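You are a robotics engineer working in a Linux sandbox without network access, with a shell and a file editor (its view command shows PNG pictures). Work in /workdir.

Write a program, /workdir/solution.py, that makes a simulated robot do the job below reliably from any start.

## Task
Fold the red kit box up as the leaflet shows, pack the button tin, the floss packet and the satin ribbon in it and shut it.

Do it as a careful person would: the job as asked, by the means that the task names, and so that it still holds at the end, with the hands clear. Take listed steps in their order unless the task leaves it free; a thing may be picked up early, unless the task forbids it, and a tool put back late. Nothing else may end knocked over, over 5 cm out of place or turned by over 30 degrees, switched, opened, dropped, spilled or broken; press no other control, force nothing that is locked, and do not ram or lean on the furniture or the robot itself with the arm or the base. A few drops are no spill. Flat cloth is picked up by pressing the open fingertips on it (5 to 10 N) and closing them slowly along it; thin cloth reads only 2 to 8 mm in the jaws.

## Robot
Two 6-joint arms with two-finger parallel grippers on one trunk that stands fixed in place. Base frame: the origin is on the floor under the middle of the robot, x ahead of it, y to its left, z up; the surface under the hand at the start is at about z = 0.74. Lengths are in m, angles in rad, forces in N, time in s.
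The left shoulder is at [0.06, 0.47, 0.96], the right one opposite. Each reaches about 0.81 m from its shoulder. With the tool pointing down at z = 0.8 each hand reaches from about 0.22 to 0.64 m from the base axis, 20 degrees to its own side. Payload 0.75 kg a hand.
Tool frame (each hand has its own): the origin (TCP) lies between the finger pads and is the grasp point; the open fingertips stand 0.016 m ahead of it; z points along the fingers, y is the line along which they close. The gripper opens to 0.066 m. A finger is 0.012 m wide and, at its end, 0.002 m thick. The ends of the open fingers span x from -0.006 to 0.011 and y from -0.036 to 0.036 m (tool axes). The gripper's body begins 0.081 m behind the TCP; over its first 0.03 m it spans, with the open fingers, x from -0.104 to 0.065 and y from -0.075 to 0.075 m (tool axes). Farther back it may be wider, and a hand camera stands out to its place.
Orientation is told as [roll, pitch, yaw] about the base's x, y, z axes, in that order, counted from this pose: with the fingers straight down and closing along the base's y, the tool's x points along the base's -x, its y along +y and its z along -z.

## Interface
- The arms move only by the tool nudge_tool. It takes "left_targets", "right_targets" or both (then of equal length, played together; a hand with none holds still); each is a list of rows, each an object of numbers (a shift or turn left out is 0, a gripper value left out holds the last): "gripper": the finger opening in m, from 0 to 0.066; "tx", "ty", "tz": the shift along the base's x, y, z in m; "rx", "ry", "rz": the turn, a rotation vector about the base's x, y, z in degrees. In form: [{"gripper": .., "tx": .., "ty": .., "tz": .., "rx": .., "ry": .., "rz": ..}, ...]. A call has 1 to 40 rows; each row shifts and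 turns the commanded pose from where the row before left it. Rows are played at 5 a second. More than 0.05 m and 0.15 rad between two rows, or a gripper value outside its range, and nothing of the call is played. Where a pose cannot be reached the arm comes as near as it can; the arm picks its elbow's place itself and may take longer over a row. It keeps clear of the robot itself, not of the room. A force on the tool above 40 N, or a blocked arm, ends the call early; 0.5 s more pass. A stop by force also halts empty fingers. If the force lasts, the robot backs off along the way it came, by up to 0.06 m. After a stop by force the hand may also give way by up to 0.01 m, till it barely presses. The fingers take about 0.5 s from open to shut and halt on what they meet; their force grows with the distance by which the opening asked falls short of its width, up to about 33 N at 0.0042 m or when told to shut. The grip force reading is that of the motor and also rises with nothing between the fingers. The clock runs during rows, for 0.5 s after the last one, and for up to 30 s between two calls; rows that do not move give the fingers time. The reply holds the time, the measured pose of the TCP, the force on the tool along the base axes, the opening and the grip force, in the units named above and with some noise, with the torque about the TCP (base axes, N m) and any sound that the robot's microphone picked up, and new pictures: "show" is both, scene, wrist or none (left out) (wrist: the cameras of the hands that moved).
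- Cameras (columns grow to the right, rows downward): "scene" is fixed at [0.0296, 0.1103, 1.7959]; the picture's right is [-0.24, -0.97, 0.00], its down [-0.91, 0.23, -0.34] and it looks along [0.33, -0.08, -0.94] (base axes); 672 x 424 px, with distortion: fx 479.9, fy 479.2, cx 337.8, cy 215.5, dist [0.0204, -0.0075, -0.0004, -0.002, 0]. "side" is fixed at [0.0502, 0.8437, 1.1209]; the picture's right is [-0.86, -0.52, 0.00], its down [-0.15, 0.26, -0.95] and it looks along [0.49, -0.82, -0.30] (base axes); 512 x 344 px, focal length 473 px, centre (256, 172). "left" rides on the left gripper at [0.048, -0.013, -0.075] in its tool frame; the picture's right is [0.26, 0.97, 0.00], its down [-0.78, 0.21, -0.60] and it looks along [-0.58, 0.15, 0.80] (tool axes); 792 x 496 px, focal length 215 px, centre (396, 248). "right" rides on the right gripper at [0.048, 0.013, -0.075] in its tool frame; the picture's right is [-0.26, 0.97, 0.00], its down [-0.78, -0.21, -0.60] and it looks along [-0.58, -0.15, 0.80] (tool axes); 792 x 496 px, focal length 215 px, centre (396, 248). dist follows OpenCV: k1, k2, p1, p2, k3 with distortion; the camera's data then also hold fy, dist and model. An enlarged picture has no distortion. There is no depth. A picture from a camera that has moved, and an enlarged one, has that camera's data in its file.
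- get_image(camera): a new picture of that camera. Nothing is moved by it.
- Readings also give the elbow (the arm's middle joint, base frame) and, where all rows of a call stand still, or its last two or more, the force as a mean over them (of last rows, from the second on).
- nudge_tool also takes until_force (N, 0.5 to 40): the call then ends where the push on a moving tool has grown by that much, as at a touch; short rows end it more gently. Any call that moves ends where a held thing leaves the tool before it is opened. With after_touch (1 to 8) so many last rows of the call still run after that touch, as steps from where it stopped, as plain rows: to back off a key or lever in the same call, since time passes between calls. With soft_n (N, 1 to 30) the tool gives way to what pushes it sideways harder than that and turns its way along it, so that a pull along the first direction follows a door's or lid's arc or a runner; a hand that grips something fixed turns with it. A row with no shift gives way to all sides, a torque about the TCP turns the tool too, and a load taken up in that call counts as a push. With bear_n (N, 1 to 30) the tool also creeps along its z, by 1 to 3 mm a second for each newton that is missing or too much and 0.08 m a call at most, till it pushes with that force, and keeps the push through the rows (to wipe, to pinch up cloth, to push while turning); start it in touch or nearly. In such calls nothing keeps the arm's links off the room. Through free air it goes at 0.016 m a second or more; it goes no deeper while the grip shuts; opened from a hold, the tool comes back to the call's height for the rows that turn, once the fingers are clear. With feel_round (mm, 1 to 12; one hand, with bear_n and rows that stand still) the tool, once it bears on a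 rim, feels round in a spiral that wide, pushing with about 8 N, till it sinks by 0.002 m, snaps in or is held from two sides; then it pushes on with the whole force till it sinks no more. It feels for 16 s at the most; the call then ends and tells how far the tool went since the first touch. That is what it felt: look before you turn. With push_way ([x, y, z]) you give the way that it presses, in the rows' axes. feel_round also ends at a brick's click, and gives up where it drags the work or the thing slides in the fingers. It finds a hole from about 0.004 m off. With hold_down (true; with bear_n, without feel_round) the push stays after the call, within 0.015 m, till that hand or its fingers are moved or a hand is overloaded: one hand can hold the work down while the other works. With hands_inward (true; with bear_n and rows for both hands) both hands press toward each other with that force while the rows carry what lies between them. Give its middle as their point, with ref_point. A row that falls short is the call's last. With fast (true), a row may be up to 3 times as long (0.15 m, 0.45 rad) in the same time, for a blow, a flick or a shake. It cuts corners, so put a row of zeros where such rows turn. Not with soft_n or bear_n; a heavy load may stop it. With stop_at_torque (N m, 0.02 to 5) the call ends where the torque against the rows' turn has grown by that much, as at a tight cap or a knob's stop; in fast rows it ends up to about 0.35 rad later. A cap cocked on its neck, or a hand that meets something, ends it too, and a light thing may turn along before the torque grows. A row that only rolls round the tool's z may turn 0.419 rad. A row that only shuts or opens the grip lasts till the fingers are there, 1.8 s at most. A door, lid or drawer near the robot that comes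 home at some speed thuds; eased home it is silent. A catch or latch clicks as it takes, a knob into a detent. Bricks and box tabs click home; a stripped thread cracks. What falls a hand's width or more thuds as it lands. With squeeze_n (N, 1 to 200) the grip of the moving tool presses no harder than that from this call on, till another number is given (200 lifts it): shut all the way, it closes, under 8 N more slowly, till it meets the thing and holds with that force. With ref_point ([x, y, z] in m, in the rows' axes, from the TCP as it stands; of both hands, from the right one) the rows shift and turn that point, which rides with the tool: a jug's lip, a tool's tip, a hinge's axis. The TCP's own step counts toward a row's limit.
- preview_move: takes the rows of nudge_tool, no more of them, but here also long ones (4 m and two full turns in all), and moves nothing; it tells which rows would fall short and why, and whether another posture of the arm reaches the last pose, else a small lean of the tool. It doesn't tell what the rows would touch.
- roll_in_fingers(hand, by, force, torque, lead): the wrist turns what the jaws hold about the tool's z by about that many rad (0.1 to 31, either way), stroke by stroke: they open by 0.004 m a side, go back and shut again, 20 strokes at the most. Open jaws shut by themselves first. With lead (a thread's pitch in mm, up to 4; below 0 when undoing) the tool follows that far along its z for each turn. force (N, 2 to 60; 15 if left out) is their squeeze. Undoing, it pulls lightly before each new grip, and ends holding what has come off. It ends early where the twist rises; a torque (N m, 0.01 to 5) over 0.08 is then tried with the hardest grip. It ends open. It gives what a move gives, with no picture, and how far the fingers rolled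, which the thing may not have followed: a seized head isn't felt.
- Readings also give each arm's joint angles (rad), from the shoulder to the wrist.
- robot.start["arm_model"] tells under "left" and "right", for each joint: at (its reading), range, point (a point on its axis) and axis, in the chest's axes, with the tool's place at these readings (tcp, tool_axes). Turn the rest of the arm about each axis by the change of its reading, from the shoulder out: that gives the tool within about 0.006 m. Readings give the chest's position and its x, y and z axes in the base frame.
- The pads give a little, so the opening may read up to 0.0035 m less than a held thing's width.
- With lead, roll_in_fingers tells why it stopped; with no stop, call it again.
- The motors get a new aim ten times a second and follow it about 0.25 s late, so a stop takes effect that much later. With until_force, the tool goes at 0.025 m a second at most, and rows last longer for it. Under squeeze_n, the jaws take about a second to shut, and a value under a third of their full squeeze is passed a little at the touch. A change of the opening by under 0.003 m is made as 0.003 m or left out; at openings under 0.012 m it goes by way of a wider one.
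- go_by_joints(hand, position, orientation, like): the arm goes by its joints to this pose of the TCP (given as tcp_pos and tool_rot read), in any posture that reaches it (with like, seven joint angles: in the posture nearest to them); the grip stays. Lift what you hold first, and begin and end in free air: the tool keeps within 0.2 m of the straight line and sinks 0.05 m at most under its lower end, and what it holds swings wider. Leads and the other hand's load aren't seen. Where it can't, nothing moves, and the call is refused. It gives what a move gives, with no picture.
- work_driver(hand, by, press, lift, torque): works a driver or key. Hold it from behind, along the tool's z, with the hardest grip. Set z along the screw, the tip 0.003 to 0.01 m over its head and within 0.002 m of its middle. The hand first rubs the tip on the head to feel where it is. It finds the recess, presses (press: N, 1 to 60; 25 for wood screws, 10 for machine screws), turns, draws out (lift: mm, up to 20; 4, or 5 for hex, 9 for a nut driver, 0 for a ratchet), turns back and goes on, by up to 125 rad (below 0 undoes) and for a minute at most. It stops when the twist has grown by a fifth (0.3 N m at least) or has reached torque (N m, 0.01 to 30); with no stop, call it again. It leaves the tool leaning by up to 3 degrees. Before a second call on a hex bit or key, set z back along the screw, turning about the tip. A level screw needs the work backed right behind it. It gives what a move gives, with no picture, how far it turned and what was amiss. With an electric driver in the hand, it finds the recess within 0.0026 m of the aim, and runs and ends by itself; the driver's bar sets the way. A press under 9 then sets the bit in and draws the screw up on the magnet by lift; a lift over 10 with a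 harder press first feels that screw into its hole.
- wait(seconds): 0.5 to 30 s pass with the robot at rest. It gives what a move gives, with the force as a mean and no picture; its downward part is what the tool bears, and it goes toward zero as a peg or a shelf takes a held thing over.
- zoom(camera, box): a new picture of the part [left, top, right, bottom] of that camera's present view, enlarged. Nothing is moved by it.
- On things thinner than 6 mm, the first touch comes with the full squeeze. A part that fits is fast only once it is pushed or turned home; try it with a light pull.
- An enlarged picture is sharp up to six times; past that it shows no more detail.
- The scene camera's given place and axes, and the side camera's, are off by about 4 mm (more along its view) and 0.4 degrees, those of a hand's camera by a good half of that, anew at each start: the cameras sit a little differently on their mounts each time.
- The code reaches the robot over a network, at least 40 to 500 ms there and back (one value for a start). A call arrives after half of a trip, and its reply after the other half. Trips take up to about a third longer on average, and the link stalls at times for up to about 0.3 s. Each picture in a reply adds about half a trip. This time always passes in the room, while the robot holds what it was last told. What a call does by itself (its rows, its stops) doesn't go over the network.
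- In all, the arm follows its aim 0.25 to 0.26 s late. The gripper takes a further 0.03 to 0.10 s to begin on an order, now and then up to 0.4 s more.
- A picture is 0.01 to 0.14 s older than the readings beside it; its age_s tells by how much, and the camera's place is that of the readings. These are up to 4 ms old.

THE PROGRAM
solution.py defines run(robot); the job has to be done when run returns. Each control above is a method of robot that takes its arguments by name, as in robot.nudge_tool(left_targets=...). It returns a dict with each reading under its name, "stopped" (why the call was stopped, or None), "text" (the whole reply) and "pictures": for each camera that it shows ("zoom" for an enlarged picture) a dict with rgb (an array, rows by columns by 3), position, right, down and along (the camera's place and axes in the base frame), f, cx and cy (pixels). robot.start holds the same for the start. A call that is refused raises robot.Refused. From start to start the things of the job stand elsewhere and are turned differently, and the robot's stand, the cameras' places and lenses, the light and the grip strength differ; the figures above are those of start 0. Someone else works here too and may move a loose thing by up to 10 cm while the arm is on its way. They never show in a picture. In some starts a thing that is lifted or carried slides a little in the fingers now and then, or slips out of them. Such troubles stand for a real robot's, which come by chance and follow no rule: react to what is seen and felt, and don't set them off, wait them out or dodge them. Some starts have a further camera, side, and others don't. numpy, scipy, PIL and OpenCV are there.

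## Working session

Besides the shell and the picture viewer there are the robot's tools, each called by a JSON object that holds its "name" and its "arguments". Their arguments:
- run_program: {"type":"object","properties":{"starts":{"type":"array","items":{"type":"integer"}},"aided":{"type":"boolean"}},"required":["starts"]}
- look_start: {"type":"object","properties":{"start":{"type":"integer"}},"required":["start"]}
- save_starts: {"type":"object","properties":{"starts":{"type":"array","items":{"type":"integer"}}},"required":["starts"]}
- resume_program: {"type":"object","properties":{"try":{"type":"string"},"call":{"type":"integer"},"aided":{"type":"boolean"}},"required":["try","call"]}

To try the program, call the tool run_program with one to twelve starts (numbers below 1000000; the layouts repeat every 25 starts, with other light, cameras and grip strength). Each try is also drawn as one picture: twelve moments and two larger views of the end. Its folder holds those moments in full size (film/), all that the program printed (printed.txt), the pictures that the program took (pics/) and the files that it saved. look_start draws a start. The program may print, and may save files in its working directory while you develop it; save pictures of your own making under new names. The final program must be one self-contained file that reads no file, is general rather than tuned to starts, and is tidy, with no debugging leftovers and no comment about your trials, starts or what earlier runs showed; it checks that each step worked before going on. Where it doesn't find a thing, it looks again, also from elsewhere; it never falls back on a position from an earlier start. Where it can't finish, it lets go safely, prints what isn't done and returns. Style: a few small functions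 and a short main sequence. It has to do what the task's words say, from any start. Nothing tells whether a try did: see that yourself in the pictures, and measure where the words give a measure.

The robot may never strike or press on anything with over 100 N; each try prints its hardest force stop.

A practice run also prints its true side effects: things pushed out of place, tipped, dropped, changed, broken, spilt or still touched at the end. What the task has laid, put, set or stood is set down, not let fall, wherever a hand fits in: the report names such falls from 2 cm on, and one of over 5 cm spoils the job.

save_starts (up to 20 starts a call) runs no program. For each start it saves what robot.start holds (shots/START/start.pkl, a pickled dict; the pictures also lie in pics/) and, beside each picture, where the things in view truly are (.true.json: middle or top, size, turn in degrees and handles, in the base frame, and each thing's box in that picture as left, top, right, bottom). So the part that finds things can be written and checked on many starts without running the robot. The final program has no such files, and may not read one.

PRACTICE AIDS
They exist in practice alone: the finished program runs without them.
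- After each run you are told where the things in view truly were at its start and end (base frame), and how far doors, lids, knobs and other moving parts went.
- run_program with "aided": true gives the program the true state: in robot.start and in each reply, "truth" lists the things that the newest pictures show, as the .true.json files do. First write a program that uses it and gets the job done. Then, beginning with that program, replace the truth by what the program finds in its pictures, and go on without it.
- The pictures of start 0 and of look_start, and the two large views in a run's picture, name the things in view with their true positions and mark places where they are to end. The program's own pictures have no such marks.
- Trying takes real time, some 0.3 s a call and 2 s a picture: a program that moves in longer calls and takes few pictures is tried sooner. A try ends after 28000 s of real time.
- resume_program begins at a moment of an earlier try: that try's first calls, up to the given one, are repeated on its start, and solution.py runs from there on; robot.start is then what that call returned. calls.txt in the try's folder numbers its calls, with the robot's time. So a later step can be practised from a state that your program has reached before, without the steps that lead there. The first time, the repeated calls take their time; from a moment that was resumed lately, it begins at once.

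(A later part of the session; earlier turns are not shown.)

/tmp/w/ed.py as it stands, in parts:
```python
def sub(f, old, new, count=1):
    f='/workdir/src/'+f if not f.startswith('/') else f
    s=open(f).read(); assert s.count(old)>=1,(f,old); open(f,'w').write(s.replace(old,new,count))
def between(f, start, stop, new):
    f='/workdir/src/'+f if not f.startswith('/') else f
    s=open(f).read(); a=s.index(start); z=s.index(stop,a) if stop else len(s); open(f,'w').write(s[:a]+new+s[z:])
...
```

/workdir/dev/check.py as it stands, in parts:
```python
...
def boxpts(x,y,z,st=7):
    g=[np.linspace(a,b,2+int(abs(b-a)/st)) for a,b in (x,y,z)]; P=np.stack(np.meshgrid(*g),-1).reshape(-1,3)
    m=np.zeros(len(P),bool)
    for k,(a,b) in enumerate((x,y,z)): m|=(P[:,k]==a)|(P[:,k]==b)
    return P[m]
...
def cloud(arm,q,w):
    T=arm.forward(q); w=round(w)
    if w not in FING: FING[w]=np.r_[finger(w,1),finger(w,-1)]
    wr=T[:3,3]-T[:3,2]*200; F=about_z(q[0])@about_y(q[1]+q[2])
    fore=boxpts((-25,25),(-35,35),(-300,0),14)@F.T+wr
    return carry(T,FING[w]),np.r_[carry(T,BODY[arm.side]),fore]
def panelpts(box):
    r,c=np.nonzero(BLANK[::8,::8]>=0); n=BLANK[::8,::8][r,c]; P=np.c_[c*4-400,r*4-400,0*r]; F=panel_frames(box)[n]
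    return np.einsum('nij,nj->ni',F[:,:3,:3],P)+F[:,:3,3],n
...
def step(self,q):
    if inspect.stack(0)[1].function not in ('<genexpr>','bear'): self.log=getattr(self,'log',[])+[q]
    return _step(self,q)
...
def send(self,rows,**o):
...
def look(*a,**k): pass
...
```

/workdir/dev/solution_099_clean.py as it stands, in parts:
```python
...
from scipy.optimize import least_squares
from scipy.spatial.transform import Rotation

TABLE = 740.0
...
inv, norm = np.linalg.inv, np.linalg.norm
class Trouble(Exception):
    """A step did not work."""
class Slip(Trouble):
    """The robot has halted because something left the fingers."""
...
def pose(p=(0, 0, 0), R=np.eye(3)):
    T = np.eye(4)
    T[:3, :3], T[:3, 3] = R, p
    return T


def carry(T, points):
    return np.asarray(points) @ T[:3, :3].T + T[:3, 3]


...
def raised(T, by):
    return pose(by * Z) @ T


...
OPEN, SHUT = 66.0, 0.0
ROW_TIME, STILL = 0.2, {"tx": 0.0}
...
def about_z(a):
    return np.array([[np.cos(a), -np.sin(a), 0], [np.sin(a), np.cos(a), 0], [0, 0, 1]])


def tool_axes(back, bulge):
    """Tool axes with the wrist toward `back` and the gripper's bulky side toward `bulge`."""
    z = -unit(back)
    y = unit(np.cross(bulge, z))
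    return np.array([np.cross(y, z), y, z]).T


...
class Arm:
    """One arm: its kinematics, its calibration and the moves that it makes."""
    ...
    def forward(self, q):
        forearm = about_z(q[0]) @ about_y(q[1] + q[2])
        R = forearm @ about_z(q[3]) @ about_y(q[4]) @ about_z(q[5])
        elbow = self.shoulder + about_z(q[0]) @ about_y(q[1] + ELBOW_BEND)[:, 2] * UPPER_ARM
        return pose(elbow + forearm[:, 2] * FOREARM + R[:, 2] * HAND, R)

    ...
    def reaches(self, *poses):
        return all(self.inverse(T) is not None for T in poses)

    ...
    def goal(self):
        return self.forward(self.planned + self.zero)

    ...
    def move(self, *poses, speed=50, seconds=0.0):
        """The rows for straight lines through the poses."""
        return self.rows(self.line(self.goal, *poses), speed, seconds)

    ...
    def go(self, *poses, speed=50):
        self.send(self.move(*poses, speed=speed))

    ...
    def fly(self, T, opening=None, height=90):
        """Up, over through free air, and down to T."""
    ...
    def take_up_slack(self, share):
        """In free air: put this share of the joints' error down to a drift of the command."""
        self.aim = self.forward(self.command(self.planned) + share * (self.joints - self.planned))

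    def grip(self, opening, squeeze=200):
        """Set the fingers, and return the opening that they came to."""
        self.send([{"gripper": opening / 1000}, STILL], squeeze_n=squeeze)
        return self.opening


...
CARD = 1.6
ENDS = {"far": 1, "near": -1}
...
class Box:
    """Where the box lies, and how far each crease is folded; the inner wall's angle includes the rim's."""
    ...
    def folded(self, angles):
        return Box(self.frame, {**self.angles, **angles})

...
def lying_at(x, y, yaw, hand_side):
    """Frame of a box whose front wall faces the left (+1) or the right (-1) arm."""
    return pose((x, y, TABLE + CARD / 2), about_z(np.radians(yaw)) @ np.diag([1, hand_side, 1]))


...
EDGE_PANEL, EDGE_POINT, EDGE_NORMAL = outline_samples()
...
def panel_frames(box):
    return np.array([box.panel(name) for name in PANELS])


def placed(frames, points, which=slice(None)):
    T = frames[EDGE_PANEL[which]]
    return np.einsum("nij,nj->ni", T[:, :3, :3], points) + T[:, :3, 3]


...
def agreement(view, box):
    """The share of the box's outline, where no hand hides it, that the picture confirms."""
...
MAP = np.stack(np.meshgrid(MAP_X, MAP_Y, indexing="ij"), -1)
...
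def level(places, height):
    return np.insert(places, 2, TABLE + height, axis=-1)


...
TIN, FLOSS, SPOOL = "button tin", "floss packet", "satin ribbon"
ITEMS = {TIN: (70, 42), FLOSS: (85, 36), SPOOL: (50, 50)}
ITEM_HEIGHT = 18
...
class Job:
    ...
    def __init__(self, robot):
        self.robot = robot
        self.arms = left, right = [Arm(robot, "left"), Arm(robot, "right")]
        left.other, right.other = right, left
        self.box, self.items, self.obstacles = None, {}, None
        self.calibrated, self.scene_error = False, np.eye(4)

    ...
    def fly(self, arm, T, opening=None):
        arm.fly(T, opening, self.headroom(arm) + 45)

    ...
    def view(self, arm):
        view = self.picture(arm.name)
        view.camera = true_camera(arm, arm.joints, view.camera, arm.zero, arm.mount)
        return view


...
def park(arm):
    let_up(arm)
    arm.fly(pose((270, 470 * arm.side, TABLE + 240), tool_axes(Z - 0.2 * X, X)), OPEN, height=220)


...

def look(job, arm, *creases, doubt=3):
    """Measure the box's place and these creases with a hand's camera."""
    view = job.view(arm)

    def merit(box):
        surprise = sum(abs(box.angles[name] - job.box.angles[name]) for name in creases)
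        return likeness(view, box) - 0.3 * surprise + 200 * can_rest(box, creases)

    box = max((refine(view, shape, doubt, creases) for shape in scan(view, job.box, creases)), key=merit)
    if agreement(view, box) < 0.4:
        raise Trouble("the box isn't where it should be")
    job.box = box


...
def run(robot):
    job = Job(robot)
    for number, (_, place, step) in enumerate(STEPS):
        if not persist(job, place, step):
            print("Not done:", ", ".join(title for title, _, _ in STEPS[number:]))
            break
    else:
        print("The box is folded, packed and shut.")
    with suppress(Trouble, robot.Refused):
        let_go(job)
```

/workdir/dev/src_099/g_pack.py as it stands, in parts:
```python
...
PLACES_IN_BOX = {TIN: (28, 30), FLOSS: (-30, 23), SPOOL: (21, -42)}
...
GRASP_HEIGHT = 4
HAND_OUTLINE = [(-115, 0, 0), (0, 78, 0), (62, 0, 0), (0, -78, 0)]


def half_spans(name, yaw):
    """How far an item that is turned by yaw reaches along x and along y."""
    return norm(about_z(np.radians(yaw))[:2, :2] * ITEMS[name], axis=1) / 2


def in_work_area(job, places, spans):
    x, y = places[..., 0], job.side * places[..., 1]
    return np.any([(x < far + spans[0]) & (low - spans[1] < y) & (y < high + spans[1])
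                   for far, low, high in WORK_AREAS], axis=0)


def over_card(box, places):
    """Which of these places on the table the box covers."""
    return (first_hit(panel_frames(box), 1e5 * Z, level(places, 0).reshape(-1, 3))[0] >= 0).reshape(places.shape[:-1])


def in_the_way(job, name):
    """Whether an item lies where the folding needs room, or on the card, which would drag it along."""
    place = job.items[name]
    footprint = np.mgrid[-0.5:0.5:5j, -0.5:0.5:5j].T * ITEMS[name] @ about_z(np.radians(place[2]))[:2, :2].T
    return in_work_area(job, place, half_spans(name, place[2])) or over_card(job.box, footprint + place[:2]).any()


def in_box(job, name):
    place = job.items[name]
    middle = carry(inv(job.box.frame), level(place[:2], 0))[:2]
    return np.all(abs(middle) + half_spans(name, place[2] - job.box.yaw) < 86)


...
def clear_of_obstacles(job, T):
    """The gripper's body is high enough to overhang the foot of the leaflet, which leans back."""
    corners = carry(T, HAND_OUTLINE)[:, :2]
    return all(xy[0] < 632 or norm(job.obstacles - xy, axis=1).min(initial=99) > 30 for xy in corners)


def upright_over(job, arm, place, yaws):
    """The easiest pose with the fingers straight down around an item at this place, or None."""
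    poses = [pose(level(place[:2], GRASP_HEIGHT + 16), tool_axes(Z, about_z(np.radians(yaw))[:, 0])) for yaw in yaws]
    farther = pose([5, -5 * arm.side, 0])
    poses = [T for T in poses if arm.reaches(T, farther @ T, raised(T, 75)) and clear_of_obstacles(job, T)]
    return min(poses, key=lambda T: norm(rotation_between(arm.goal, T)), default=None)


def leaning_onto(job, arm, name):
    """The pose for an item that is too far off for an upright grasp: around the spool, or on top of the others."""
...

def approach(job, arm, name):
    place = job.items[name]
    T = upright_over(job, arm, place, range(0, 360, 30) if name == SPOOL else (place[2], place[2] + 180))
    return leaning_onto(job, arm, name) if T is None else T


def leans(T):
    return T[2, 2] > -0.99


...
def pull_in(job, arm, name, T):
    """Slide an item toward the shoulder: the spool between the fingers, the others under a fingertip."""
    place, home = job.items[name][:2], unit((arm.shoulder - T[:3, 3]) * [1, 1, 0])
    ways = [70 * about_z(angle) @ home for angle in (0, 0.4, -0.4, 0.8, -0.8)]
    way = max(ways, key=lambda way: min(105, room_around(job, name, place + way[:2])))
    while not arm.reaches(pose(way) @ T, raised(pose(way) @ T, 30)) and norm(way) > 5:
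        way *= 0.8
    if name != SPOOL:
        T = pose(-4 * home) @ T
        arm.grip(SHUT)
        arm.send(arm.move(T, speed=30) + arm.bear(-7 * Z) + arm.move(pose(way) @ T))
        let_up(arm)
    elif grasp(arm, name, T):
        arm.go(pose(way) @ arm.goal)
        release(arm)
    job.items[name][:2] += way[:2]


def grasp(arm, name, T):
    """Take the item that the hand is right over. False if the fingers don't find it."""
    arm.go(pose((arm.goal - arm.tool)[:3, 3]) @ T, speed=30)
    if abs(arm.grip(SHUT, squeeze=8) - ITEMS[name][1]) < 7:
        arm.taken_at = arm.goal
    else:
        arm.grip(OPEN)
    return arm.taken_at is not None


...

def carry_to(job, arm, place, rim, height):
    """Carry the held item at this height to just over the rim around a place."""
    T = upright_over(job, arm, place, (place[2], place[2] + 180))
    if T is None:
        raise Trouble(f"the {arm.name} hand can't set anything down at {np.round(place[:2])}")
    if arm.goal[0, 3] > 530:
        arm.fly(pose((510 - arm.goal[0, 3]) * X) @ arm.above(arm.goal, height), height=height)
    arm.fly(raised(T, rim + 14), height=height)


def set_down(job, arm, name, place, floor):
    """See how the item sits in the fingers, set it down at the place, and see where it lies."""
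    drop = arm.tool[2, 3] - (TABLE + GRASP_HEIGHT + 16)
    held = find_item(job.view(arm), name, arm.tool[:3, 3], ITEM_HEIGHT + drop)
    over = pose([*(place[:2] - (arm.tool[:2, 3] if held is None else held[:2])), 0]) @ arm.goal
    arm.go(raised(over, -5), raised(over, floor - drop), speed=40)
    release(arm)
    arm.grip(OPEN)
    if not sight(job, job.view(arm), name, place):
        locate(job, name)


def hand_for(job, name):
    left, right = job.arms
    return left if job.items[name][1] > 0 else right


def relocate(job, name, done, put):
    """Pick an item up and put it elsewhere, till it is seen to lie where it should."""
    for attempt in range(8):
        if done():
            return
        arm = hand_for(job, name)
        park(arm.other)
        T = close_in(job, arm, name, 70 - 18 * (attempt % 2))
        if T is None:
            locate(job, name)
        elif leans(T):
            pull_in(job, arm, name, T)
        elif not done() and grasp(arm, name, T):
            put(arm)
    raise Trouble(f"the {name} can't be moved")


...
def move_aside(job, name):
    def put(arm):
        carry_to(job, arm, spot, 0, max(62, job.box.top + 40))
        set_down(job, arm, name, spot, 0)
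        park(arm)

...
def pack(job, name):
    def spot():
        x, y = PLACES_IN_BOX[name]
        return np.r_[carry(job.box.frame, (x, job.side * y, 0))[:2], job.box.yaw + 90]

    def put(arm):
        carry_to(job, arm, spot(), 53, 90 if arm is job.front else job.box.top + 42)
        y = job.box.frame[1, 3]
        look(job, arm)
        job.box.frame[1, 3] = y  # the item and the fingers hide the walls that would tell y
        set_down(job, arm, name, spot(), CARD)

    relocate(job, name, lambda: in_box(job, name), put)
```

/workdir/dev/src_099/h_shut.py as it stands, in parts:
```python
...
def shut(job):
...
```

```bash
cd /workdir; cat > /tmp/w/e100.py <<'EOF'
exec(open('/tmp/w/ed.py').read())
sub(A,"from scipy.spatial.transform","from scipy.spatial.distance import cdist\nfrom scipy.spatial.transform")
sub(E,"        self.box, self.items, self.obstacles = None, {}, None\n","        self.box, self.items, self.laid_in, self.obstacles = None, {}, set(), None\n")
sub(E,"def look(job, arm, *creases, doubt=3):","def look(job, arm, *creases, doubt=3, least_agreement=0.4):")
sub(E,"agreement(view, box) < 0.4:","agreement(view, box) < least_agreement:")
sub(G,"(0, -78, 0)]\n","(0, -78, 0)]\nLADEN_HAND = [60, 78, 95, 140, 200], [-34, 50, 65, 65, 150]  # its underside, with a margin: out from the TCP, and up\n")
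between(G,"def in_the_way(","def in_box(",'''def footprint(job, name):
    """Places all over an item."""
    place, grid = job.items[name], np.mgrid[-0.5:0.5:9j, -0.5:0.5:9j].reshape(2, -1).T
    return place[:2] + grid * ITEMS[name] @ about_z(np.radians(place[2]))[:2, :2].T


def card_edges(box):
    return placed(panel_frames(box), EDGE_POINT)


def in_the_way(job, name):
    """Whether an item lies where the folding needs room, or on the card, which would drag it along."""
    place = job.items[name]
    return in_work_area(job, place, half_spans(name, place[2])) or over_card(job.box, footprint(job, name)).any()


''')
between(G,"def upright_over(","    farther =",'''def upright(place, yaw):
    """The pose with the fingers straight down around an item at this place."""
    return pose(level(place[:2], GRASP_HEIGHT + 16), tool_axes(Z, about_z(np.radians(yaw))[:, 0]))


def finger_room(job, name, T):
    """The gap between the fingers, just open around an item at T, and the standing card or another item."""
    others = [level(footprint(job, other), ITEM_HEIGHT) for other in job.items if other != name]
    x, y, z = carry(inv(T), np.vstack([card_edges(job.box), *others])).T
    up = 16 - z
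    return np.maximum(abs(x) - 7 - 0.3 * up, abs(y) - ITEMS[name][1] / 2 - 7 - 0.45 * up)[up > 0].min()


def upright_over(job, arm, place, yaws):
    """The easiest of these upright poses that the hand can take, or None."""
    poses = [upright(place, yaw) for yaw in yaws]
''')
between(G,"def approach(","def leans(",'''def around(job, arm, name, least_room=-4):
    """The easiest upright pose around an item that leaves the fingers this much room, or None."""
    place = job.items[name]
    yaws = range(0, 360, 30) if name == SPOOL else (place[2], place[2] + 180)
    yaws = [yaw for yaw in yaws if finger_room(job, name, upright(place, yaw)) > least_room]
    return upright_over(job, arm, place, yaws)


def approach(job, arm, name):
    for least_room in (-4, -np.inf):
        T = around(job, arm, name, least_room)
        if T is not None:
            return T
    return leaning_onto(job, arm, name)


''')
between(G,"def carry_to(","def set_down(",'''def skimming(job, arm, *poses):
    """The way through these upright poses at the height at which the laden hand just clears the items and the card."""
    joints = [arm.planned, *map(arm.solve, poses)]
    stops = [np.r_[T[:3, 3], q + arm.zero] for T, q in zip((arm.goal, *poses), joints)]
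    steps = np.vstack([np.linspace(a, b, 60) for a, b in zip(stops, stops[1:])])
    edges, places = card_edges(job.box), steps[:, :2]
    heights = np.max(edges[:, 2] - np.interp(cdist(places, edges[:, :2]), *LADEN_HAND), axis=1, initial=TABLE + 58)
    steps[:, 2] = np.max(heights - 0.7 * cdist(places, places), axis=1)
    return np.array([pose(step[:3], arm.forward(step[3:])[:3, :3]) for step in steps])


def low_way(job, arm, T, yaws):
    """The way to carry an item to T: first away from the leaflet, and round the lid's far side if that is lower."""
    direct = skimming(job, arm, pose(min(0, 510 - arm.goal[0, 3]) * X) @ arm.goal, T)
    lane = [upright_over(job, arm, (job.box.frame[0, 3] + 155, y), yaws) for y in np.linspace(arm.goal[1, 3], T[1, 3])]
    lane = [stop for stop in lane if stop is not None]
    detour = skimming(job, arm, *lane[:1], *lane[-1:], T)
    passable = arm.reaches(*detour) and all(clear_of_obstacles(job, step) for step in detour)
    return detour if passable and detour[:, 2, 3].max() < direct[:, 2, 3].max() - 20 else direct


def carry_to(job, arm, place, rim):
    """Carry the held item low, so that a slip does little harm, to just over the rim around a place."""
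    yaws = place[2], place[2] + 180
    T = upright_over(job, arm, place, yaws)
    if T is None:
        raise Trouble(f"the {arm.name} hand can't set anything down at {np.round(place[:2])}")
    first, *rest = filter(arm.reaches, low_way(job, arm, T, yaws))
    arm.send(arm.move(first, speed=100) + arm.move(*rest, speed=150) + arm.move(raised(T, rim + 14), speed=100))
    arm.take_up_slack(0.3)


''')
sub(G,'''raised(over, floor - drop), speed=40)
''','''raised(over, floor - drop), speed=40)
    if arm.opening < ITEMS[name][1] / 2:
        raise Slip(f"the {name} has left the fingers")
''')
between(G,"def hand_for(","def relocate(",'''def hand_for(job, name):
    left, right = job.arms
    return left if (PLACES_IN_BOX if in_box(job, name) else job.items)[name][1] > 0 else right


''')
sub(G,'''        elif leans(T):
            pull_in(job, arm, name, T)
        elif not done() and grasp(arm, name, T):
''','''        elif done():
            return
        elif leans(T):
            pull_in(job, arm, name, T)
        elif grasp(job, arm, name, T):
''')
sub(G,"    elif grasp(arm, name, T):","    elif grasp(job, arm, name, T):")
sub(G,'''def grasp(arm, name, T):
    """Take the item that the hand is right over. False if the fingers don't find it."""
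''','''def grasp(job, arm, name, T):
    """Take the item that the hand is right over. False if the fingers don't find it."""
    if not leans(T) and finger_room(job, name, T) < 9:
        arm.grip(ITEMS[name][1] + 12)
''')
sub(G,"carry_to(job, arm, spot, 0, max(62, job.box.top + 40))","carry_to(job, arm, spot, 0)")
sub(G,"carry_to(job, arm, spot(), 53, 90 if arm is job.front else job.box.top + 42)","carry_to(job, arm, spot(), 53)")
sub(G,"        look(job, arm)\n","        look(job, arm, least_agreement=0.2)\n")
sub(G,'''spot(), CARD)

    relocate(job, name, lambda: in_box(job, name), put)''','''spot(), CARD)
        job.laid_in.add(name)

    def done():
        """An item that has fallen in is taken again and laid in its place, if the fingers fit around it."""
        return in_box(job, name) and (name in job.laid_in or around(job, hand_for(job, name), name) is None)

    relocate(job, name, done, put)''')
sub(M,'''        print("The box is folded, packed and shut.")
''','''        fallen = [f"The {name} fell in and wasn't set down." for name in ITEMS if name not in job.laid_in]
        print("The box is folded, packed and shut.", *fallen)
''')
EOF
python3 /tmp/w/e100.py; cat /tmp/w/ed.py; awk 'length>120' src/*.py; grep -n "around\b" src/g_pack.py src/f_fold.py src/h_shut.py | grep -v '"""'; grep -n "upright\b" src/f_fold.py src/h_shut.py; cat /tmp/w/s5.py | head -30; sed -n '60,$p' dev/check.py
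```

```text
def sub(f, old, new, count=1):
    f='/workdir/src/'+f if not f.startswith('/') else f
    s=open(f).read(); assert s.count(old)>=1,(f,old); open(f,'w').write(s.replace(old,new,count))
def between(f, start, stop, new):
    f='/workdir/src/'+f if not f.startswith('/') else f
    s=open(f).read(); a=s.index(start); z=s.index(stop,a) if stop else len(s); open(f,'w').write(s[:a]+new+s[z:])
A,B,C,D,E,F,G,H,M='a_geom.py b_arm.py c_box.py d_vision.py e_job.py f_fold.py g_pack.py h_shut.py y_main.py'.split()
src/g_pack.py:50:def room_around(job, name, places):
src/g_pack.py:106:def around(job, arm, name, least_room=-4):
src/g_pack.py:116:        T = around(job, arm, name, least_room)
src/g_pack.py:144:    way = max(ways, key=lambda way: min(105, room_around(job, name, place + way[:2])))
src/g_pack.py:252:    free &= (room_around(job, name, MAP) > 105) & (abs(MAP[..., 0] - 435) < 135) & (arm.side * MAP[..., 1] > 0)
src/g_pack.py:293:        return in_box(job, name) and (name in job.laid_in or around(job, hand_for(job, name), name) is None)
src/f_fold.py:179:        first, upright = max(job.box.angles["front"] - 30, 0), (86, 35, 35)
src/f_fold.py:181:        arm.go(*(at(*shape) for shape in np.linspace((first, 3, 42), upright, 16)))
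src/f_fold.py:183:        return (at(*shape) for shape in np.linspace(upright, (25, 15, 35), 8))
src/f_fold.py:228:    """Push a side upright, so that its ear is low enough for the inner wall to pass over it."""
src/f_fold.py:252:    """One fingertip on the upright front wall and the other on the inner wall."""
src/f_fold.py:401:    """Lift the flap's edge to get hold of it, swing the back wall upright, and lay the lid down for its own folds."""
src/f_fold.py:402:    arm, flat, upright = job.rear, (0, 48), (92, 76)
src/f_fold.py:410:    swing_lid(job, flat, upright)
src/f_fold.py:413:    swing_lid(job, upright, flat)
src/f_fold.py:458:    """Lift the lid till a finger fits under it, and then push it upright again."""
src/h_shut.py:6:    """Pose and opening with one fingertip on the upright back wall and the other on the lid."""
# offline walk through the whole sequence with perfect looks
REST={'near side':86,'far side':86,'near front ear':75,'far front ear':75,'inner':78,'near back ear':95,'far back ear':95,'near wing':92,'far wing':92,'flap':66,'front':47}
class V: pass
job.view=lambda arm: V; job.scene=lambda: V
job.items={'button tin':np.array([358,318,24.]),'floss packet':np.array([500,450,-29.]),'satin ribbon':np.array([770,-321,0.])}
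TRUE=job.items
def find_item(v,name,e=None,h=None): return job.items[name].copy() if h is None else None
def contents_show(job): return False
job.obstacles=MAP[(MAP[...,0]>610)&(abs(MAP[...,1]-100)<200)]
def bare_table(v): return (abs(MAP[...,1])<520)&(MAP[...,0]>250)
_sd=set_down
def set_down(job,arm,name,place,floor): job.items[name]=np.array(place,float); _sd(job,arm,name,place,floor)
_g=grasp
def grasp(arm,name,T):
    HELD[0]=ITEMS[name][1]; r=_g(arm,name,T); HELD[0]=5; return r
n=[0]
def lid_gap(job):
    stand_by(job,job.front,170); n[0]+=1; return [40,6,0][n[0]-1]
job.arms[0].clicks=2; HELD[0]=5
QUIET[0]=True; DX,DY=map(float,sys.argv[3:5])
for a in job.arms: park(a)
QUIET[0]=False
for title,place,step in STEPS[1:]:
    print('==',title)
    if place:
        QUIET[0]=True; bring(job,(place[0]+DX,place[1]+DY),14); QUIET[0]=False
    try: step(job)
    except Trouble as e: print("FAIL",e)
let_go(job)
Arm.rows=rows; Arm.send=send; QUIET=[False]; HELD=[1.0]
class R:
    start=pickle.load(open('/workdir/shots/0/start.pkl','rb'))
    def wait(seconds): CLOCK[0]+=seconds
JOB=job=Job(R); SIDE=int(sys.argv[1]); job.box=Box(lying_at(440,40*SIDE,0,SIDE))
def look(*a,**k): pass
exec(open(sys.argv[2]).read()); print('clock',round(CLOCK[0]))
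```

```bash
cd /workdir; sed -i -E 's/\bupright\(/straight_down(/g; s/(def |= |or )around\(/\1roomy_grasp(/' src/g_pack.py; awk 'length>120' src/*.py; cat > /tmp/w/c100.py <<'E'
import time
job.box=Box(lying_at(392+float(sys.argv[3]),float(sys.argv[4]),0,SIDE)).folded({'front':90,'rim':90,'inner':180,'back':33,'flap':64,**{e+' '+n:a for e in ENDS for n,a in (('side',90),('front ear',90),('back ear',98),('wing',90))}})
job.obstacles=MAP[(MAP[...,0]>610)&(abs(MAP[...,1]-100)<250)]
QUIET[0]=True; rng=np.random.default_rng(1); bp,bn=panelpts(job.box); bt=cKDTree(bp)
for name in ITEMS:
  res=[]
  while len(res)<25:
    s=-1 if name==SPOOL else 1
    job.items={n:np.array([400,900.,0]) for n in ITEMS}
    job.items[name]=p=np.array([rng.uniform(280,650),s*rng.uniform(120,560),rng.uniform(0,180)*(name!=SPOOL)])
    if (p[0]<545 and in_the_way(job,name)): continue
    arm=hand_for(job,name); park(arm); T=roomy_grasp(job,arm,name)
    if T is None: continue
    arm.fly(T); arm.opening=ITEMS[name][1]; x,y=PLACES_IN_BOX[name]; spot=np.r_[carry(job.box.frame,(x,job.side*y,0))[:2],job.box.yaw+90]
    L=[]; Arm.send=lambda self,rows,**o:(L.extend(self.log),L.append(len(rows)),send(self,rows))
    t=time.process_time()
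    try: carry_to(job,arm,spot,53)
    except Trouble as e: print('FAIL',name,p,e); Arm.send=send; res.append([0]*8); continue
    t=time.process_time()-t; Arm.send=send; n=L.pop(); a,b=np.array(ITEMS[name])/2; item=boxpts((-a,a),(-b,b),(2,20)); c=[999]*3
    for q in L:
        f,bd=cloud(arm,q,arm.opening); A=np.r_[f,bd]; l=A[(A[:,2]<TABLE+270)&(A[:,1]>-150)&(A[:,1]<350)]
        c=np.minimum(c,[bt.query(carry(arm.forward(q),item))[0].min(),bt.query(A[::2])[0].min(),(640+0.36*(l[:,2]-TABLE)-l[:,0]).min(initial=999)])
    res.append([*p[:2],max(arm.forward(q)[2,3] for q in L)-TABLE-20,*c,n,t])
  res=np.array(res); print(name,'F' if arm is job.front else 'L','fall',np.percentile(res[:,2],[0,50,80,100]),'clear item/hand/leaf',res[:,3:6].min(0),'rows',res[:,6].max(),'cpu',res[:,7].max().round(2),[tuple(r[:3].round().astype(int).tolist()) for r in res if r[2]>110])
E
for a in "1 0 0" "-1 0 0" "1 10 10" "-1 10 -10" "-1 -10 10"; do set -- $a; (python3 dev/check.py $1 /tmp/w/c100.py $2 $3 > "/tmp/w/o_$1_$2_$3.txt" 2>&1 &) ; done; sleep 75; tail -n 8 /tmp/w/o_*_*_*.txt | cut -c1-260
```

```text
==> /tmp/w/o_-1_-10_-10.txt <==
fly<park<shut                          L n 3 q2<-0.61 q4 0.0 q5 1.16..1.16 q6 0.0 |  |
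let_up<stand_by<lid_gap<shut           F n 8 q2<0.61 q4 0.4 q5 0.75..0.78 q6 2.2 |  | body flap 2 fing flap 2
fly<fly<stand_by<lid_gap               F n 8 q2<0.58 q4 0.5 q5 0.71..0.93 q6 2.2 |  | body flap 19 fing flap 0
go<let_go                              L n 5 q2<-0.62 q4 0.0 q5 1.18..1.26 q6 0.0 |  |
fly<park<let_go                        L n 3 q2<-0.61 q4 0.0 q5 1.16..1.26 q6 0.0 |  |
go<let_go                              F n 5 q2<0.21 q4 0.5 q5 0.72..0.77 q6 1.8 |  |
fly<park<let_go                        F n20 q2<0.15 q4 0.5 q5 0.79..1.16 q6 1.9 |  |
clock 1178

==> /tmp/w/o_-1_-10_10.txt <==

==> /tmp/w/o_-1_0_0.txt <==

==> /tmp/w/o_-1_10_-10.txt <==

==> /tmp/w/o_-1_14_0.txt <==
fly<park<shut                          L n 3 q2<-0.61 q4 0.0 q5 1.16..1.16 q6 0.0 |  |
let_up<stand_by<lid_gap<shut           F n 8 q2<0.64 q4 0.4 q5 0.78..0.82 q6 2.1 |  | body flap 2 fing flap 2
fly<fly<stand_by<lid_gap               F n 8 q2<0.60 q4 0.5 q5 0.75..0.96 q6 2.2 |  | body flap 19 fing flap 0
go<let_go                              L n 5 q2<-0.62 q4 0.0 q5 1.18..1.26 q6 0.0 |  |
fly<park<let_go                        L n 3 q2<-0.61 q4 0.0 q5 1.16..1.26 q6 0.0 |  |
go<let_go                              F n 5 q2<0.25 q4 0.5 q5 0.76..0.81 q6 1.8 |  |
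fly<park<let_go                        F n20 q2<0.19 q4 0.5 q5 0.83..1.16 q6 1.8 |  |
clock 1176

==> /tmp/w/o_1_-10_10.txt <==
fly<park<shut                          L n 3 q2<-0.61 q4 0.0 q5 1.16..1.16 q6 0.0 |  |
let_up<stand_by<lid_gap<shut           F n 8 q2<0.57 q4 0.4 q5 0.72..0.76 q6 2.1 |  | body flap 2 fing flap 2
fly<fly<stand_by<lid_gap               F n 9 q2<0.54 q4 0.6 q5 0.72..0.91 q6 2.2 |  | body flap 19 fing flap 0
go<let_go                              F n 5 q2<0.17 q4 0.6 q5 0.73..0.78 q6 1.8 |  |
fly<park<let_go                        F n20 q2<0.12 q4 0.5 q5 0.80..1.16 q6 1.8 |  |
go<let_go                              L n 5 q2<-0.62 q4 0.0 q5 1.18..1.26 q6 0.0 |  |
fly<park<let_go                        L n 3 q2<-0.61 q4 0.0 q5 1.16..1.26 q6 0.0 |  |
clock 1150

==> /tmp/w/o_1_0_0.txt <==

==> /tmp/w/o_1_10_-10.txt <==
fly<park<shut                          L n 3 q2<-0.61 q4 0.0 q5 1.16..1.16 q6 0.0 |  |
let_up<stand_by<lid_gap<shut           F n 8 q2<0.65 q4 0.3 q5 0.79..0.82 q6 2.2 |  | body flap 2 fing flap 2
fly<fly<stand_by<lid_gap               F n 9 q2<0.62 q4 0.5 q5 0.74..0.96 q6 2.2 |  | body flap 19 fing flap 0
go<let_go                              F n 5 q2<0.25 q4 0.5 q5 0.76..0.80 q6 1.8 |  |
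fly<park<let_go                        F n20 q2<0.20 q4 0.5 q5 0.82..1.16 q6 1.9 |  |
go<let_go                              L n 5 q2<-0.62 q4 0.0 q5 1.18..1.26 q6 0.0 |  |
fly<park<let_go                        L n 3 q2<-0.61 q4 0.0 q5 1.16..1.26 q6 0.0 |  |
clock 1111

==> /tmp/w/o_1_10_10.txt <==
```

```bash
cd /workdir; nproc; for i in $(seq 100); do pgrep -f c100.py >/dev/null || break; sleep 5; done; for f in 1_0_0 -1_0_0 1_10_10 -1_10_-10 -1_-10_10; do echo $f; cat /tmp/w/o_$f.txt | cut -c1-260; done
```

```text
2
1_0_0
button tin F fall [67. 67. 67. 67.] clear item/hand/leaf [14.   18.   54.15] rows 31.0 cpu 0.12 []
floss packet F fall [67. 67. 67. 67.] clear item/hand/leaf [14.   18.   38.38] rows 32.0 cpu 0.15 []
satin ribbon L fall [114.24 117.15 117.57 175.76] clear item/hand/leaf [16.87 24.   59.16] rows 46.0 cpu 0.17 [(630, -405, 118), (331, -553, 118), (556, -176, 115), (359, -463, 118), (618, -347, 116), (581, -527, 116), (536, -487, 116), (630, -477, 114), (581,
clock 1294
-1_0_0
button tin L fall [110.91 114.24 114.24 175.76] clear item/hand/leaf [16.24  1.86 38.55] rows 42.0 cpu 0.15 [(469, 538, 113), (290, 452, 113), (402, 467, 114), (335, 481, 111), (599, 506, 114), (546, 488, 113), (586, 510, 114), (371, 458, 113), (548, 408, 114)
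floss packet L fall [117.57 119.23 120.9  175.76] clear item/hand/leaf [17.3  20.23 40.58] rows 47.0 cpu 0.18 [(593, 533, 121), (439, 421, 120), (636, 451, 121), (579, 466, 176), (528, 425, 121), (519, 537, 123), (331, 553, 119), (359, 463, 118), (581, 527, 12
satin ribbon F fall [67. 67. 67. 67.] clear item/hand/leaf [ 14.  18. 108.] rows 31.0 cpu 0.16 []
clock 1338
1_10_10
button tin F fall [67. 67. 67. 67.] clear item/hand/leaf [14.   18.   54.15] rows 31.0 cpu 0.18 []
floss packet F fall [67. 67. 67. 67.] clear item/hand/leaf [14.   18.   38.38] rows 32.0 cpu 0.21 []
satin ribbon L fall [139.21 140.86 143.98 175.76] clear item/hand/leaf [17.28  3.3  80.08] rows 45.0 cpu 0.24 [(630, -405, 141), (331, -553, 139), (556, -176, 156), (359, -463, 139), (618, -347, 176), (581, -527, 140), (536, -487, 139), (630, -477, 141), (581,
clock 1285
-1_10_-10
button tin L fall [175.76 175.76 175.76 175.76] clear item/hand/leaf [17.28  1.21 38.52] rows 33.0 cpu 0.19 [(469, 538, 176), (290, 452, 176), (402, 467, 176), (335, 481, 176), (599, 506, 176), (546, 488, 176), (586, 510, 176), (371, 458, 176), (548, 408, 176)
floss packet L fall [175.76 175.76 175.76 175.76] clear item/hand/leaf [ 17.28  21.28 121.42] rows 34.0 cpu 0.22 [(593, 533, 176), (439, 421, 176), (636, 451, 176), (579, 466, 176), (528, 425, 176), (519, 537, 176), (331, 553, 176), (359, 463, 176), (581, 527,
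satin ribbon F fall [67. 67. 67. 67.] clear item/hand/leaf [ 14.    18.   105.64] rows 31.0 cpu 0.22 []
clock 1277
-1_-10_10
button tin L fall [ 83.69  90.56  94.42 175.76] clear item/hand/leaf [15.    2.15 38.55] rows 41.0 cpu 0.14 [(640, 461, 176), (566, 353, 176)]
floss packet L fall [100.11 104.22 108.65 110.91] clear item/hand/leaf [17.43 23.23 40.58] rows 47.0 cpu 0.18 [(593, 533, 111)]
satin ribbon F fall [67. 67. 67. 67.] clear item/hand/leaf [ 14.    18.   109.28] rows 32.0 cpu 0.15 []
clock 1338
```

```bash
cd /workdir; cat > /tmp/w/e101.py <<'EOF'
exec(open('/tmp/w/ed.py').read())
between(G,"    direct = skimming(","    passable =",'''    def lane(x):
        stops = [upright_over(job, arm, (x, y), yaws) for y in np.linspace(arm.goal[1, 3], T[1, 3])]
        return [stop for stop in stops if stop is not None]

    wide, close = lane(550), lane(510)
    direct = skimming(job, arm, pose(min(0, 510 - arm.goal[0, 3]) * X) @ arm.goal, T)
    detour = skimming(job, arm, *wide[:1], *wide[-1:], *close[-1:], T)
''')
EOF
python3 /tmp/w/e101.py; sed -i 's/len(res)<25/len(res)<(14 if (name==SPOOL)==(SIDE>0) else 1)/; s/if r\[2\]>110\]/if r[2]>125 or r[4]<10]/; s/r\[:3\]/r[:5]/; s/^    for q in L:/    c0=bt.query(np.concatenate(cloud(arm,L[0],arm.opening)))[0].min()\n    if c0<10: print("tight at grasp",p,c0)\n    for q in L:/' /tmp/w/c100.py; export OMP_NUM_THREADS=1 OPENBLAS_NUM_THREADS=1; for a in "1 0 0" "-1 0 0" "1 10 10" "-1 10 -10"; do set -- $a; python3 dev/check.py $1 /tmp/w/c100.py $2 $3 > "/tmp/w/o_$1_$2_$3.txt" 2>&1 & done; wait; for f in 1_0_0 -1_0_0 1_10_10 -1_10_-10; do echo $f; cat /tmp/w/o_$f.txt | cut -c1-260; done
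```

```text
1_0_0
button tin F fall [67. 67. 67. 67.] clear item/hand/leaf [ 14.    18.03 167.51] rows 27.0 cpu 0.12 []
floss packet F fall [67. 67. 67. 67.] clear item/hand/leaf [ 14.    18.   261.25] rows 25.0 cpu 0.12 []
satin ribbon L fall [ 90.73  97.27 100.59 155.86] clear item/hand/leaf [15.   19.02 72.81] rows 44.0 cpu 0.21 [(571, -204, 156, 19, 34)]
clock 294
-1_0_0
button tin L fall [ 89.03  95.3   99.65 175.76] clear item/hand/leaf [15.   19.   54.33] rows 41.0 cpu 0.17 [(640, 461, 176, 17, 21)]
tight at grasp [545.43 241.58  24.14] 1.5458244704037898
floss packet L fall [ 91.44  97.27 100.11 175.76] clear item/hand/leaf [15.34  1.86 38.55] rows 46.0 cpu 0.18 [(566, 353, 176, 17, 21), (545, 242, 95, 17, 2)]
satin ribbon F fall [67. 67. 67. 67.] clear item/hand/leaf [ 14.01  18.   116.69] rows 29.0 cpu 0.14 []
clock 545
1_10_10
button tin F fall [67. 67. 67. 67.] clear item/hand/leaf [ 14.01  18.03 164.26] rows 27.0 cpu 0.12 []
floss packet F fall [67. 67. 67. 67.] clear item/hand/leaf [ 14.    18.06 251.25] rows 24.0 cpu 0.12 []
satin ribbon L fall [117.57 120.07 120.9  155.86] clear item/hand/leaf [15.3  21.81 80.56] rows 45.0 cpu 0.21 [(571, -204, 156, 15, 26)]
clock 296
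-1_10_-10
button tin L fall [117.57 119.23 120.98 175.76] clear item/hand/leaf [16.79 20.06 54.34] rows 41.0 cpu 0.17 [(640, 461, 176, 17, 21)]
tight at grasp [545.43 241.58  24.14] 0.9127349414533477
floss packet L fall [117.57 120.04 120.9  175.76] clear item/hand/leaf [17.28  1.21 38.55] rows 46.0 cpu 0.19 [(566, 353, 176, 17, 21), (545, 242, 118, 18, 1)]
satin ribbon F fall [67. 67. 67. 67.] clear item/hand/leaf [ 14.01  18.01 112.45] rows 29.0 cpu 0.14 []
clock 548
```

```bash
cd /workdir; cat > /tmp/w/e102.py <<'EOF'
exec(open('/tmp/w/ed.py').read())
between(G,"    wide, close = lane(","def carry_to(",'''    wide, close = lane(550), lane(510)
    back, bend = pose(min(0, 510 - arm.goal[0, 3]) * X) @ arm.goal, wide[:1] + wide[-1:] + close[-1:]
    best = skimming(job, arm, back, T)
    for way in skimming(job, arm, *bend, T), skimming(job, arm, back, *bend, T):
        lower = way[:, 2, 3].max() < best[:, 2, 3].max() - 20
        if lower and arm.reaches(*way) and all(clear_of_obstacles(job, step) for step in way):
            best = way
    return best


''')
EOF
python3 /tmp/w/e102.py; cat > dev/drop2.py <<'EOF'
def script(job):
    global carry_to
    real = carry_to; seen = set(); rng = np.random.default_rng(int(1e4 * abs(job.robot.start['left_tcp_pos'][0])))
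    def dropping(job, arm, place, rim):
        name = min(job.items, key=lambda n: norm(job.items[n][:2] - arm.goal[:2, 3]))
        real(job, arm, place, rim)
        if rim == 0 or name in seen: return
        seen.add(name)
        if rng.random() < 0.4: return
        T = pose([rng.uniform(-8, 8), arm.side * rng.uniform(0, 8), 0]) @ arm.goal
        if arm.reaches(T): arm.go(T)
        arm.grip(OPEN); arm.send(3 * [STILL]); job.view(arm); t = job.robot.known[name]
        print('  DROP', name, carry(inv(job.box.frame), 1000 * np.array(t['centre'])).round(), 'yaw', t['yaw'], 'tilt', t['tilt'])
        arm.grip(SHUT, 8)
        raise Slip('forced')
    carry_to = dropping
    steps(job)
    print('LAID', job.laid_in)
EOF
python3 dev/mk.py dev/drop2.py; sed -n '/^def straight_down/,/^def leaning_onto/p' src/g_pack.py
```

```text
def straight_down(place, yaw):
    """The pose with the fingers straight down around an item at this place."""
    return pose(level(place[:2], GRASP_HEIGHT + 16), tool_axes(Z, about_z(np.radians(yaw))[:, 0]))


def finger_room(job, name, T):
    """The gap between the fingers, just open around an item at T, and the standing card or another item."""
    others = [level(footprint(job, other), ITEM_HEIGHT) for other in job.items if other != name]
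    x, y, z = carry(inv(T), np.vstack([card_edges(job.box), *others])).T
    up = 16 - z
    return np.maximum(abs(x) - 7 - 0.3 * up, abs(y) - ITEMS[name][1] / 2 - 7 - 0.45 * up)[up > 0].min()


def upright_over(job, arm, place, yaws):
    """The easiest of these upright poses that the hand can take, or None."""
    poses = [straight_down(place, yaw) for yaw in yaws]
    farther = pose([5, -5 * arm.side, 0])
    poses = [T for T in poses if arm.reaches(T, farther @ T, raised(T, 75)) and clear_of_obstacles(job, T)]
    return min(poses, key=lambda T: norm(rotation_between(arm.goal, T)), default=None)


def leaning_onto(job, arm, name):
```

{"name": "run_program", "arguments": {"starts": [221,213,220,222,205,209,208,218,210,203], "aided": true}}

```text
start 221: the program ran to its end; ended at 1231 s after 436 calls; force stops 0; side effects: kit tin is still touched; kit tin was dropped, not set down; button tin was let fall 6 cm into its place; picture: runs/101_start221/film.png
truly, at the start (base frame, m): red kit box middle [0.414, 0.131, 0.741], turned -176.0 degrees; button tin middle [0.502, 0.416, 0.749], turned -117.0 degrees; red kit box inside top [0.414, 0.13, 0.742], turned -176.0 degrees; floss packet middle [0.432, 0.32, 0.751], turned 22.0 degrees; satin ribbon middle [0.606, -0.411, 0.749], turned 109.0 degrees; red kit box inner wall middle [0.401, 0.298, 0.741], turned to -0.0 degrees (shut 90.0, open 0.0); red kit box wall top middle [0.404, 0.27, 0.741], turned to -0.0 degrees (shut 90.0, open 0.0); red kit box front wall middle [0.406, 0.242, 0.741], turned to -0.0 degrees (shut 90.0, open 0.0); red kit box left front ear middle [0.512, 0.251, 0.741], turned to -0.0 degrees (shut 90.0, open 0.0); red kit box right front ear middle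 [0.299, 0.234, 0.741], turned to -0.0 degrees (shut 90.0, open 0.0); red kit box right lid wing middle [0.333, -0.097, 0.741], turned to 0.0 degrees (shut 90.0, open 0.0); red kit box right back ear middle [0.316, 0.013, 0.741], turned to 0.0 degrees (shut 90.0, open 0.0); red kit box lid middle [0.431, -0.086, 0.741], turned to 0.0 degrees (shut 90.0, open 0.0); red kit box left side middle [0.521, 0.139, 0.741], turned to 0.0 degrees (shut 90.0, open 0.0); red kit box back wall middle [0.423, 0.021, 0.741], turned to -0.0 degrees (shut 90.0, open 0.0); red kit box lid flap middle [0.439, -0.188, 0.741], turned to 0.0 degrees (shut 90.0, open 0.0)
truly, at the end (base frame, m): red kit box middle [0.385, 0.0, 0.741], turned 180.0 degrees; button tin middle [0.413, 0.025, 0.817], turned -90.0 degrees; red kit box inside top [0.385, -0.001, 0.742], turned 180.0 degrees; floss packet middle [0.402, 0.398, 0.749], turned 0.0 degrees; satin ribbon middle [0.606, -0.411, 0.749], turned 109.0 degrees; red kit box wall top middle [0.385, 0.083, 0.793], turned to 96.1 degrees (shut 90.0, open 0.0); red kit box inner wall middle [0.385, 0.08, 0.767], turned to 83.1 degrees (shut 90.0, open 0.0); red kit box left front ear middle [0.437, 0.082, 0.767], turned to 89.6 degrees (shut 90.0, open 0.0); red kit box left side middle [0.466, 0.0, 0.767], turned to 89.7 degrees (shut 90.0, open 0.0); red kit box front wall middle [0.385, 0.085, 0.767], turned to 89.5 degrees (shut 90.0, open 0.0); red kit box right front ear middle [0.333, 0.083, 0.767], turned to 89.6 degrees (shut 90.0, open 0.0); red kit box left back ear middle [0.437, -0.079, 0.767], turned to 96.4 degrees (shut 90.0, open 0.0); red kit box right side middle [0.303, 0.001, 0.767], turned to 89.7 degrees (shut 90.0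, open 0.0); red kit box right back ear middle [0.33, -0.078, 0.767], turned to 97.5 degrees (shut 90.0, open 0.0); red kit box back wall middle [0.384, -0.106, 0.755], turned to 31.6 degrees (shut 90.0, open 0.0); red kit box left lid wing middle [0.462, -0.191, 0.829], turned to 85.8 degrees (shut 90.0, open 0.0)
truly, parts that move: red kit box inner wall turns from 90 (shut) to 0 (open) degrees: -0 at the start, -0.1 to 106.3 on the way, 83.1 at the end; red kit box wall top turns from 90 (shut) to 0 (open) degrees: -0 at the start, -0 to 117.8 on the way, 96.1 at the end; red kit box front wall turns from 90 (shut) to 0 (open) degrees: -0 at the start, -0 to 90.5 on the way, 89.5 at the end; red kit box left front ear turns from 90 (shut) to 0 (open) degrees: -0 at the start, -9.3 to 132 on the way, 89.6 at the end; red kit box right front ear turns from 90 (shut) to 0 (open) degrees: -0 at the start, -24.3 to 130.8 on the way, 89.6 at the end; red kit box right lid wing turns from 90 (shut) to 0 (open) degrees: 0 at the start, 0 to 155.3 on the way, 92.2 at the end; red kit box right back ear turns from 90 (shut) to 0 (open) degrees: 0 at the start, -24.3 to 164.6 on the way, 97.5 at the end; red kit box lid turns from 90 (shut) to 0 (open) degrees: 0 at the start, -1.3 to 5 on the way, -0.8 at the end

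start 213: the program ran to its end; ended at 1321 s after 428 calls; force stops 0; side effects: kit floss is still touched; kit tin was dropped, not set down; button tin was let fall 6 cm into its place; picture: runs/101_start213/film.png
truly, at the start (base frame, m): red kit box middle [0.419, 0.085, 0.741], turned 150.0 degrees; button tin middle [0.398, 0.322, 0.749], turned 107.0 degrees; red kit box inside top [0.418, 0.084, 0.742], turned 150.0 degrees; floss packet middle [0.551, 0.312, 0.749], turned -172.0 degrees; satin ribbon middle [0.589, -0.263, 0.749], turned 164.0 degrees; red kit box back wall middle [0.363, -0.01, 0.741], turned to -0.0 degrees (shut 90.0, open 0.0); red kit box lid middle [0.309, -0.103, 0.741], turned to -0.0 degrees (shut 90.0, open 0.0); red kit box right front ear middle [0.383, 0.235, 0.741], turned to -0.0 degrees (shut 90.0, open 0.0); red kit box left back ear middle [0.455, -0.063, 0.741], turned to 0.0 degrees (shut 90.0, open 0.0); red kit box left lid wing middle [0.392, -0.155, 0.741], turned to 0.0 degrees (shut 90.0, open 0.0); red kit box right back ear middle [0.271, 0.044, 0.741], turned to 0.0 degrees (shut 90.0, open 0.0); red kit box inner wall middle [0.503, 0.23, 0.741], turned to -0.0 degrees (shut 90.0, open 0.0); red kit box right lid wing middle [0.222, -0.056, 0.741], turned to 0.0 degrees (shut 90.0, open 0.0); red kit box wall top middle [0.489, 0.205, 0.741], turned to -0.0 degrees (shut 90.0, open 0.0); red kit box front wall middle [0.474, 0.181, 0.741], turned to -0.0 degrees (shut 90.0, open 0.0); red kit box lid flap middle [0.257, -0.192, 0.741], turned to 0.0 degrees (shut 90.0, open 0.0)
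truly, at the end (base frame, m): red kit box middle [0.396, 0.006, 0.741], turned -179.0 degrees; button tin middle [0.43, 0.039, 0.751], turned 90.0 degrees; red kit box inside top [0.396, 0.005, 0.742], turned -179.0 degrees; floss packet middle [0.366, 0.031, 0.819], turned -89.0 degrees; satin ribbon middle [0.45, -0.434, 0.749], turned -166.0 degrees; red kit box wall top middle [0.395, 0.089, 0.793], turned to 95.2 degrees (shut 90.0, open 0.0); red kit box right side middle [0.315, 0.005, 0.767], turned to 89.7 degrees (shut 90.0, open 0.0); red kit box right front ear middle [0.343, 0.088, 0.767], turned to 89.6 degrees (shut 90.0, open 0.0); red kit box inner wall middle [0.395, 0.086, 0.767], turned to 83.9 degrees (shut 90.0, open 0.0); red kit box front wall middle [0.395, 0.091, 0.767], turned to 89.5 degrees (shut 90.0, open 0.0); red kit box left front ear middle [0.446, 0.09, 0.767], turned to 89.6 degrees (shut 90.0, open 0.0); red kit box right back ear middle [0.344, -0.073, 0.767], turned to 97.3 degrees (shut 90.0, open 0.0); red kit box left side middle [0.477, 0.008, 0.767], turned to 89.9 degrees (shut 90.0, open 0.0); red kit box left back ear middle [0.451, -0.071, 0.767], turned to 98.5 degrees (shut 90.0, open 0.0); red kit box back wall middle [0.398, -0.1, 0.756], turned to 34.5 degrees (shut 90.0, open 0.0); red kit box right lid wing middle [0.324, -0.181, 0.835], turned to 95.7 degrees (shut 90.0, open 0.0)
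truly, parts that move: red kit box back wall turns from 90 (shut) to 0 (open) degrees: -0 at the start, -0.6 to 88.1 on the way, 34.5 at the end; red kit box lid turns from 90 (shut) to 0 (open) degrees: -0 at the start, -1.6 to 5 on the way, -0.7 at the end; red kit box right front ear turns from 90 (shut) to 0 (open) degrees: -0 at the start, -28.6 to 132.4 on the way, 89.6 at the end; red kit box left back ear turns from 90 (shut) to 0 (open) degrees: 0 at the start, -6.5 to 166.3 on the way, 98.5 at the end; red kit box left lid wing turns from 90 (shut) to 0 (open) degrees: 0 at the start, 0 to 150.9 on the way, 89.6 at the end; red kit box right back ear turns from 90 (shut) to 0 (open) degrees: 0 at the start, -28.6 to 164.2 on the way, 97.3 at the end; red kit box inner wall turns from 90 (shut) to 0 (open) degrees: -0 at the start, -0.1 to 105.8 on the way, 83.9 at the end; red kit box right lid wing turns from 90 (shut) to 0 (open) degrees: 0 at the start, 0 to 160.7 on the way, 95.7 at the end

start 220: the program ran to its end; ended at 1321 s after 421 calls; force stops 0; side effects: kit tin is still touched; kit tin was dropped, not set down; button tin was let fall 5 cm into its place; picture: runs/101_start220/film.png
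truly, at the start (base frame, m): red kit box middle [0.449, 0.012, 0.741], turned -10.0 degrees; button tin middle [0.516, 0.443, 0.749], turned 37.0 degrees; red kit box inside top [0.449, 0.014, 0.742], turned -10.0 degrees; floss packet middle [0.701, 0.288, 0.749], turned 72.0 degrees; satin ribbon middle [0.43, -0.344, 0.749], turned 40.0 degrees; red kit box left front ear middle [0.326, -0.08, 0.741], turned to -0.0 degrees (shut 90.0, open 0.0); red kit box left side middle [0.344, 0.03, 0.741], turned to -0.0 degrees (shut 90.0, open 0.0); red kit box left lid wing middle [0.389, 0.247, 0.741], turned to 0.0 degrees (shut 90.0, open 0.0); red kit box front wall middle [0.431, -0.097, 0.741], turned to -0.0 degrees (shut 90.0, open 0.0); red kit box wall top middle [0.426, -0.125, 0.741], turned to -0.0 degrees (shut 90.0, open 0.0); red kit box lid middle [0.485, 0.227, 0.741], turned to 0.0 degrees (shut 90.0, open 0.0); red kit box lid flap middle [0.503, 0.329, 0.741], turned to 0.0 degrees (shut 90.0, open 0.0); red kit box inner wall middle [0.422, -0.152, 0.741], turned to -0.0 degrees (shut 90.0, open 0.0); red kit box left back ear middle [0.362, 0.139, 0.741], turned to 0.0 degrees (shut 90.0, open 0.0); red kit box back wall middle [0.468, 0.122, 0.741], turned to -0.0 degrees (shut 90.0, open 0.0); red kit box right lid wing middle [0.583, 0.215, 0.741], turned to 0.0 degrees (shut 90.0, open 0.0)
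truly, at the end (base frame, m): red kit box middle [0.398, -0.01, 0.741], turned -1.0 degrees; button tin middle [0.429, 0.017, 0.816], turned 89.0 degrees; red kit box inside top [0.398, -0.009, 0.742], turned -1.0 degrees; floss packet middle [0.701, 0.288, 0.749], turned 72.0 degrees; satin ribbon middle [0.43, -0.344, 0.749], turned 40.0 degrees; red kit box right back ear middle [0.453, 0.068, 0.767], turned to 97.6 degrees (shut 90.0, open 0.0); red kit box right side middle [0.479, -0.011, 0.767], turned to 89.4 degrees (shut 90.0, open 0.0); red kit box back wall middle [0.399, 0.096, 0.755], turned to 33.0 degrees (shut 90.0, open 0.0); red kit box left back ear middle [0.345, 0.069, 0.767], turned to 97.3 degrees (shut 90.0, open 0.0); red kit box wall top middle [0.397, -0.093, 0.793], turned to 91.9 degrees (shut 90.0, open 0.0); red kit box inner wall middle [0.397, -0.09, 0.767], turned to 87.3 degrees (shut 90.0, open 0.0); red kit box right front ear middle [0.449, -0.093, 0.767], turned to 89.6 degrees (shut 90.0, open 0.0); red kit box left side middle [0.317, -0.009, 0.767], turned to 89.4 degrees (shut 90.0, open 0.0); red kit box front wall middle [0.397, -0.095, 0.767], turned to 89.5 degrees (shut 90.0, open 0.0); red kit box left front ear middle [0.345, -0.092, 0.767], turned to 89.6 degrees (shut 90.0, open 0.0); red kit box right lid wing middle [0.478, 0.178, 0.832], turned to 90.5 degrees (shut 90.0, open 0.0)
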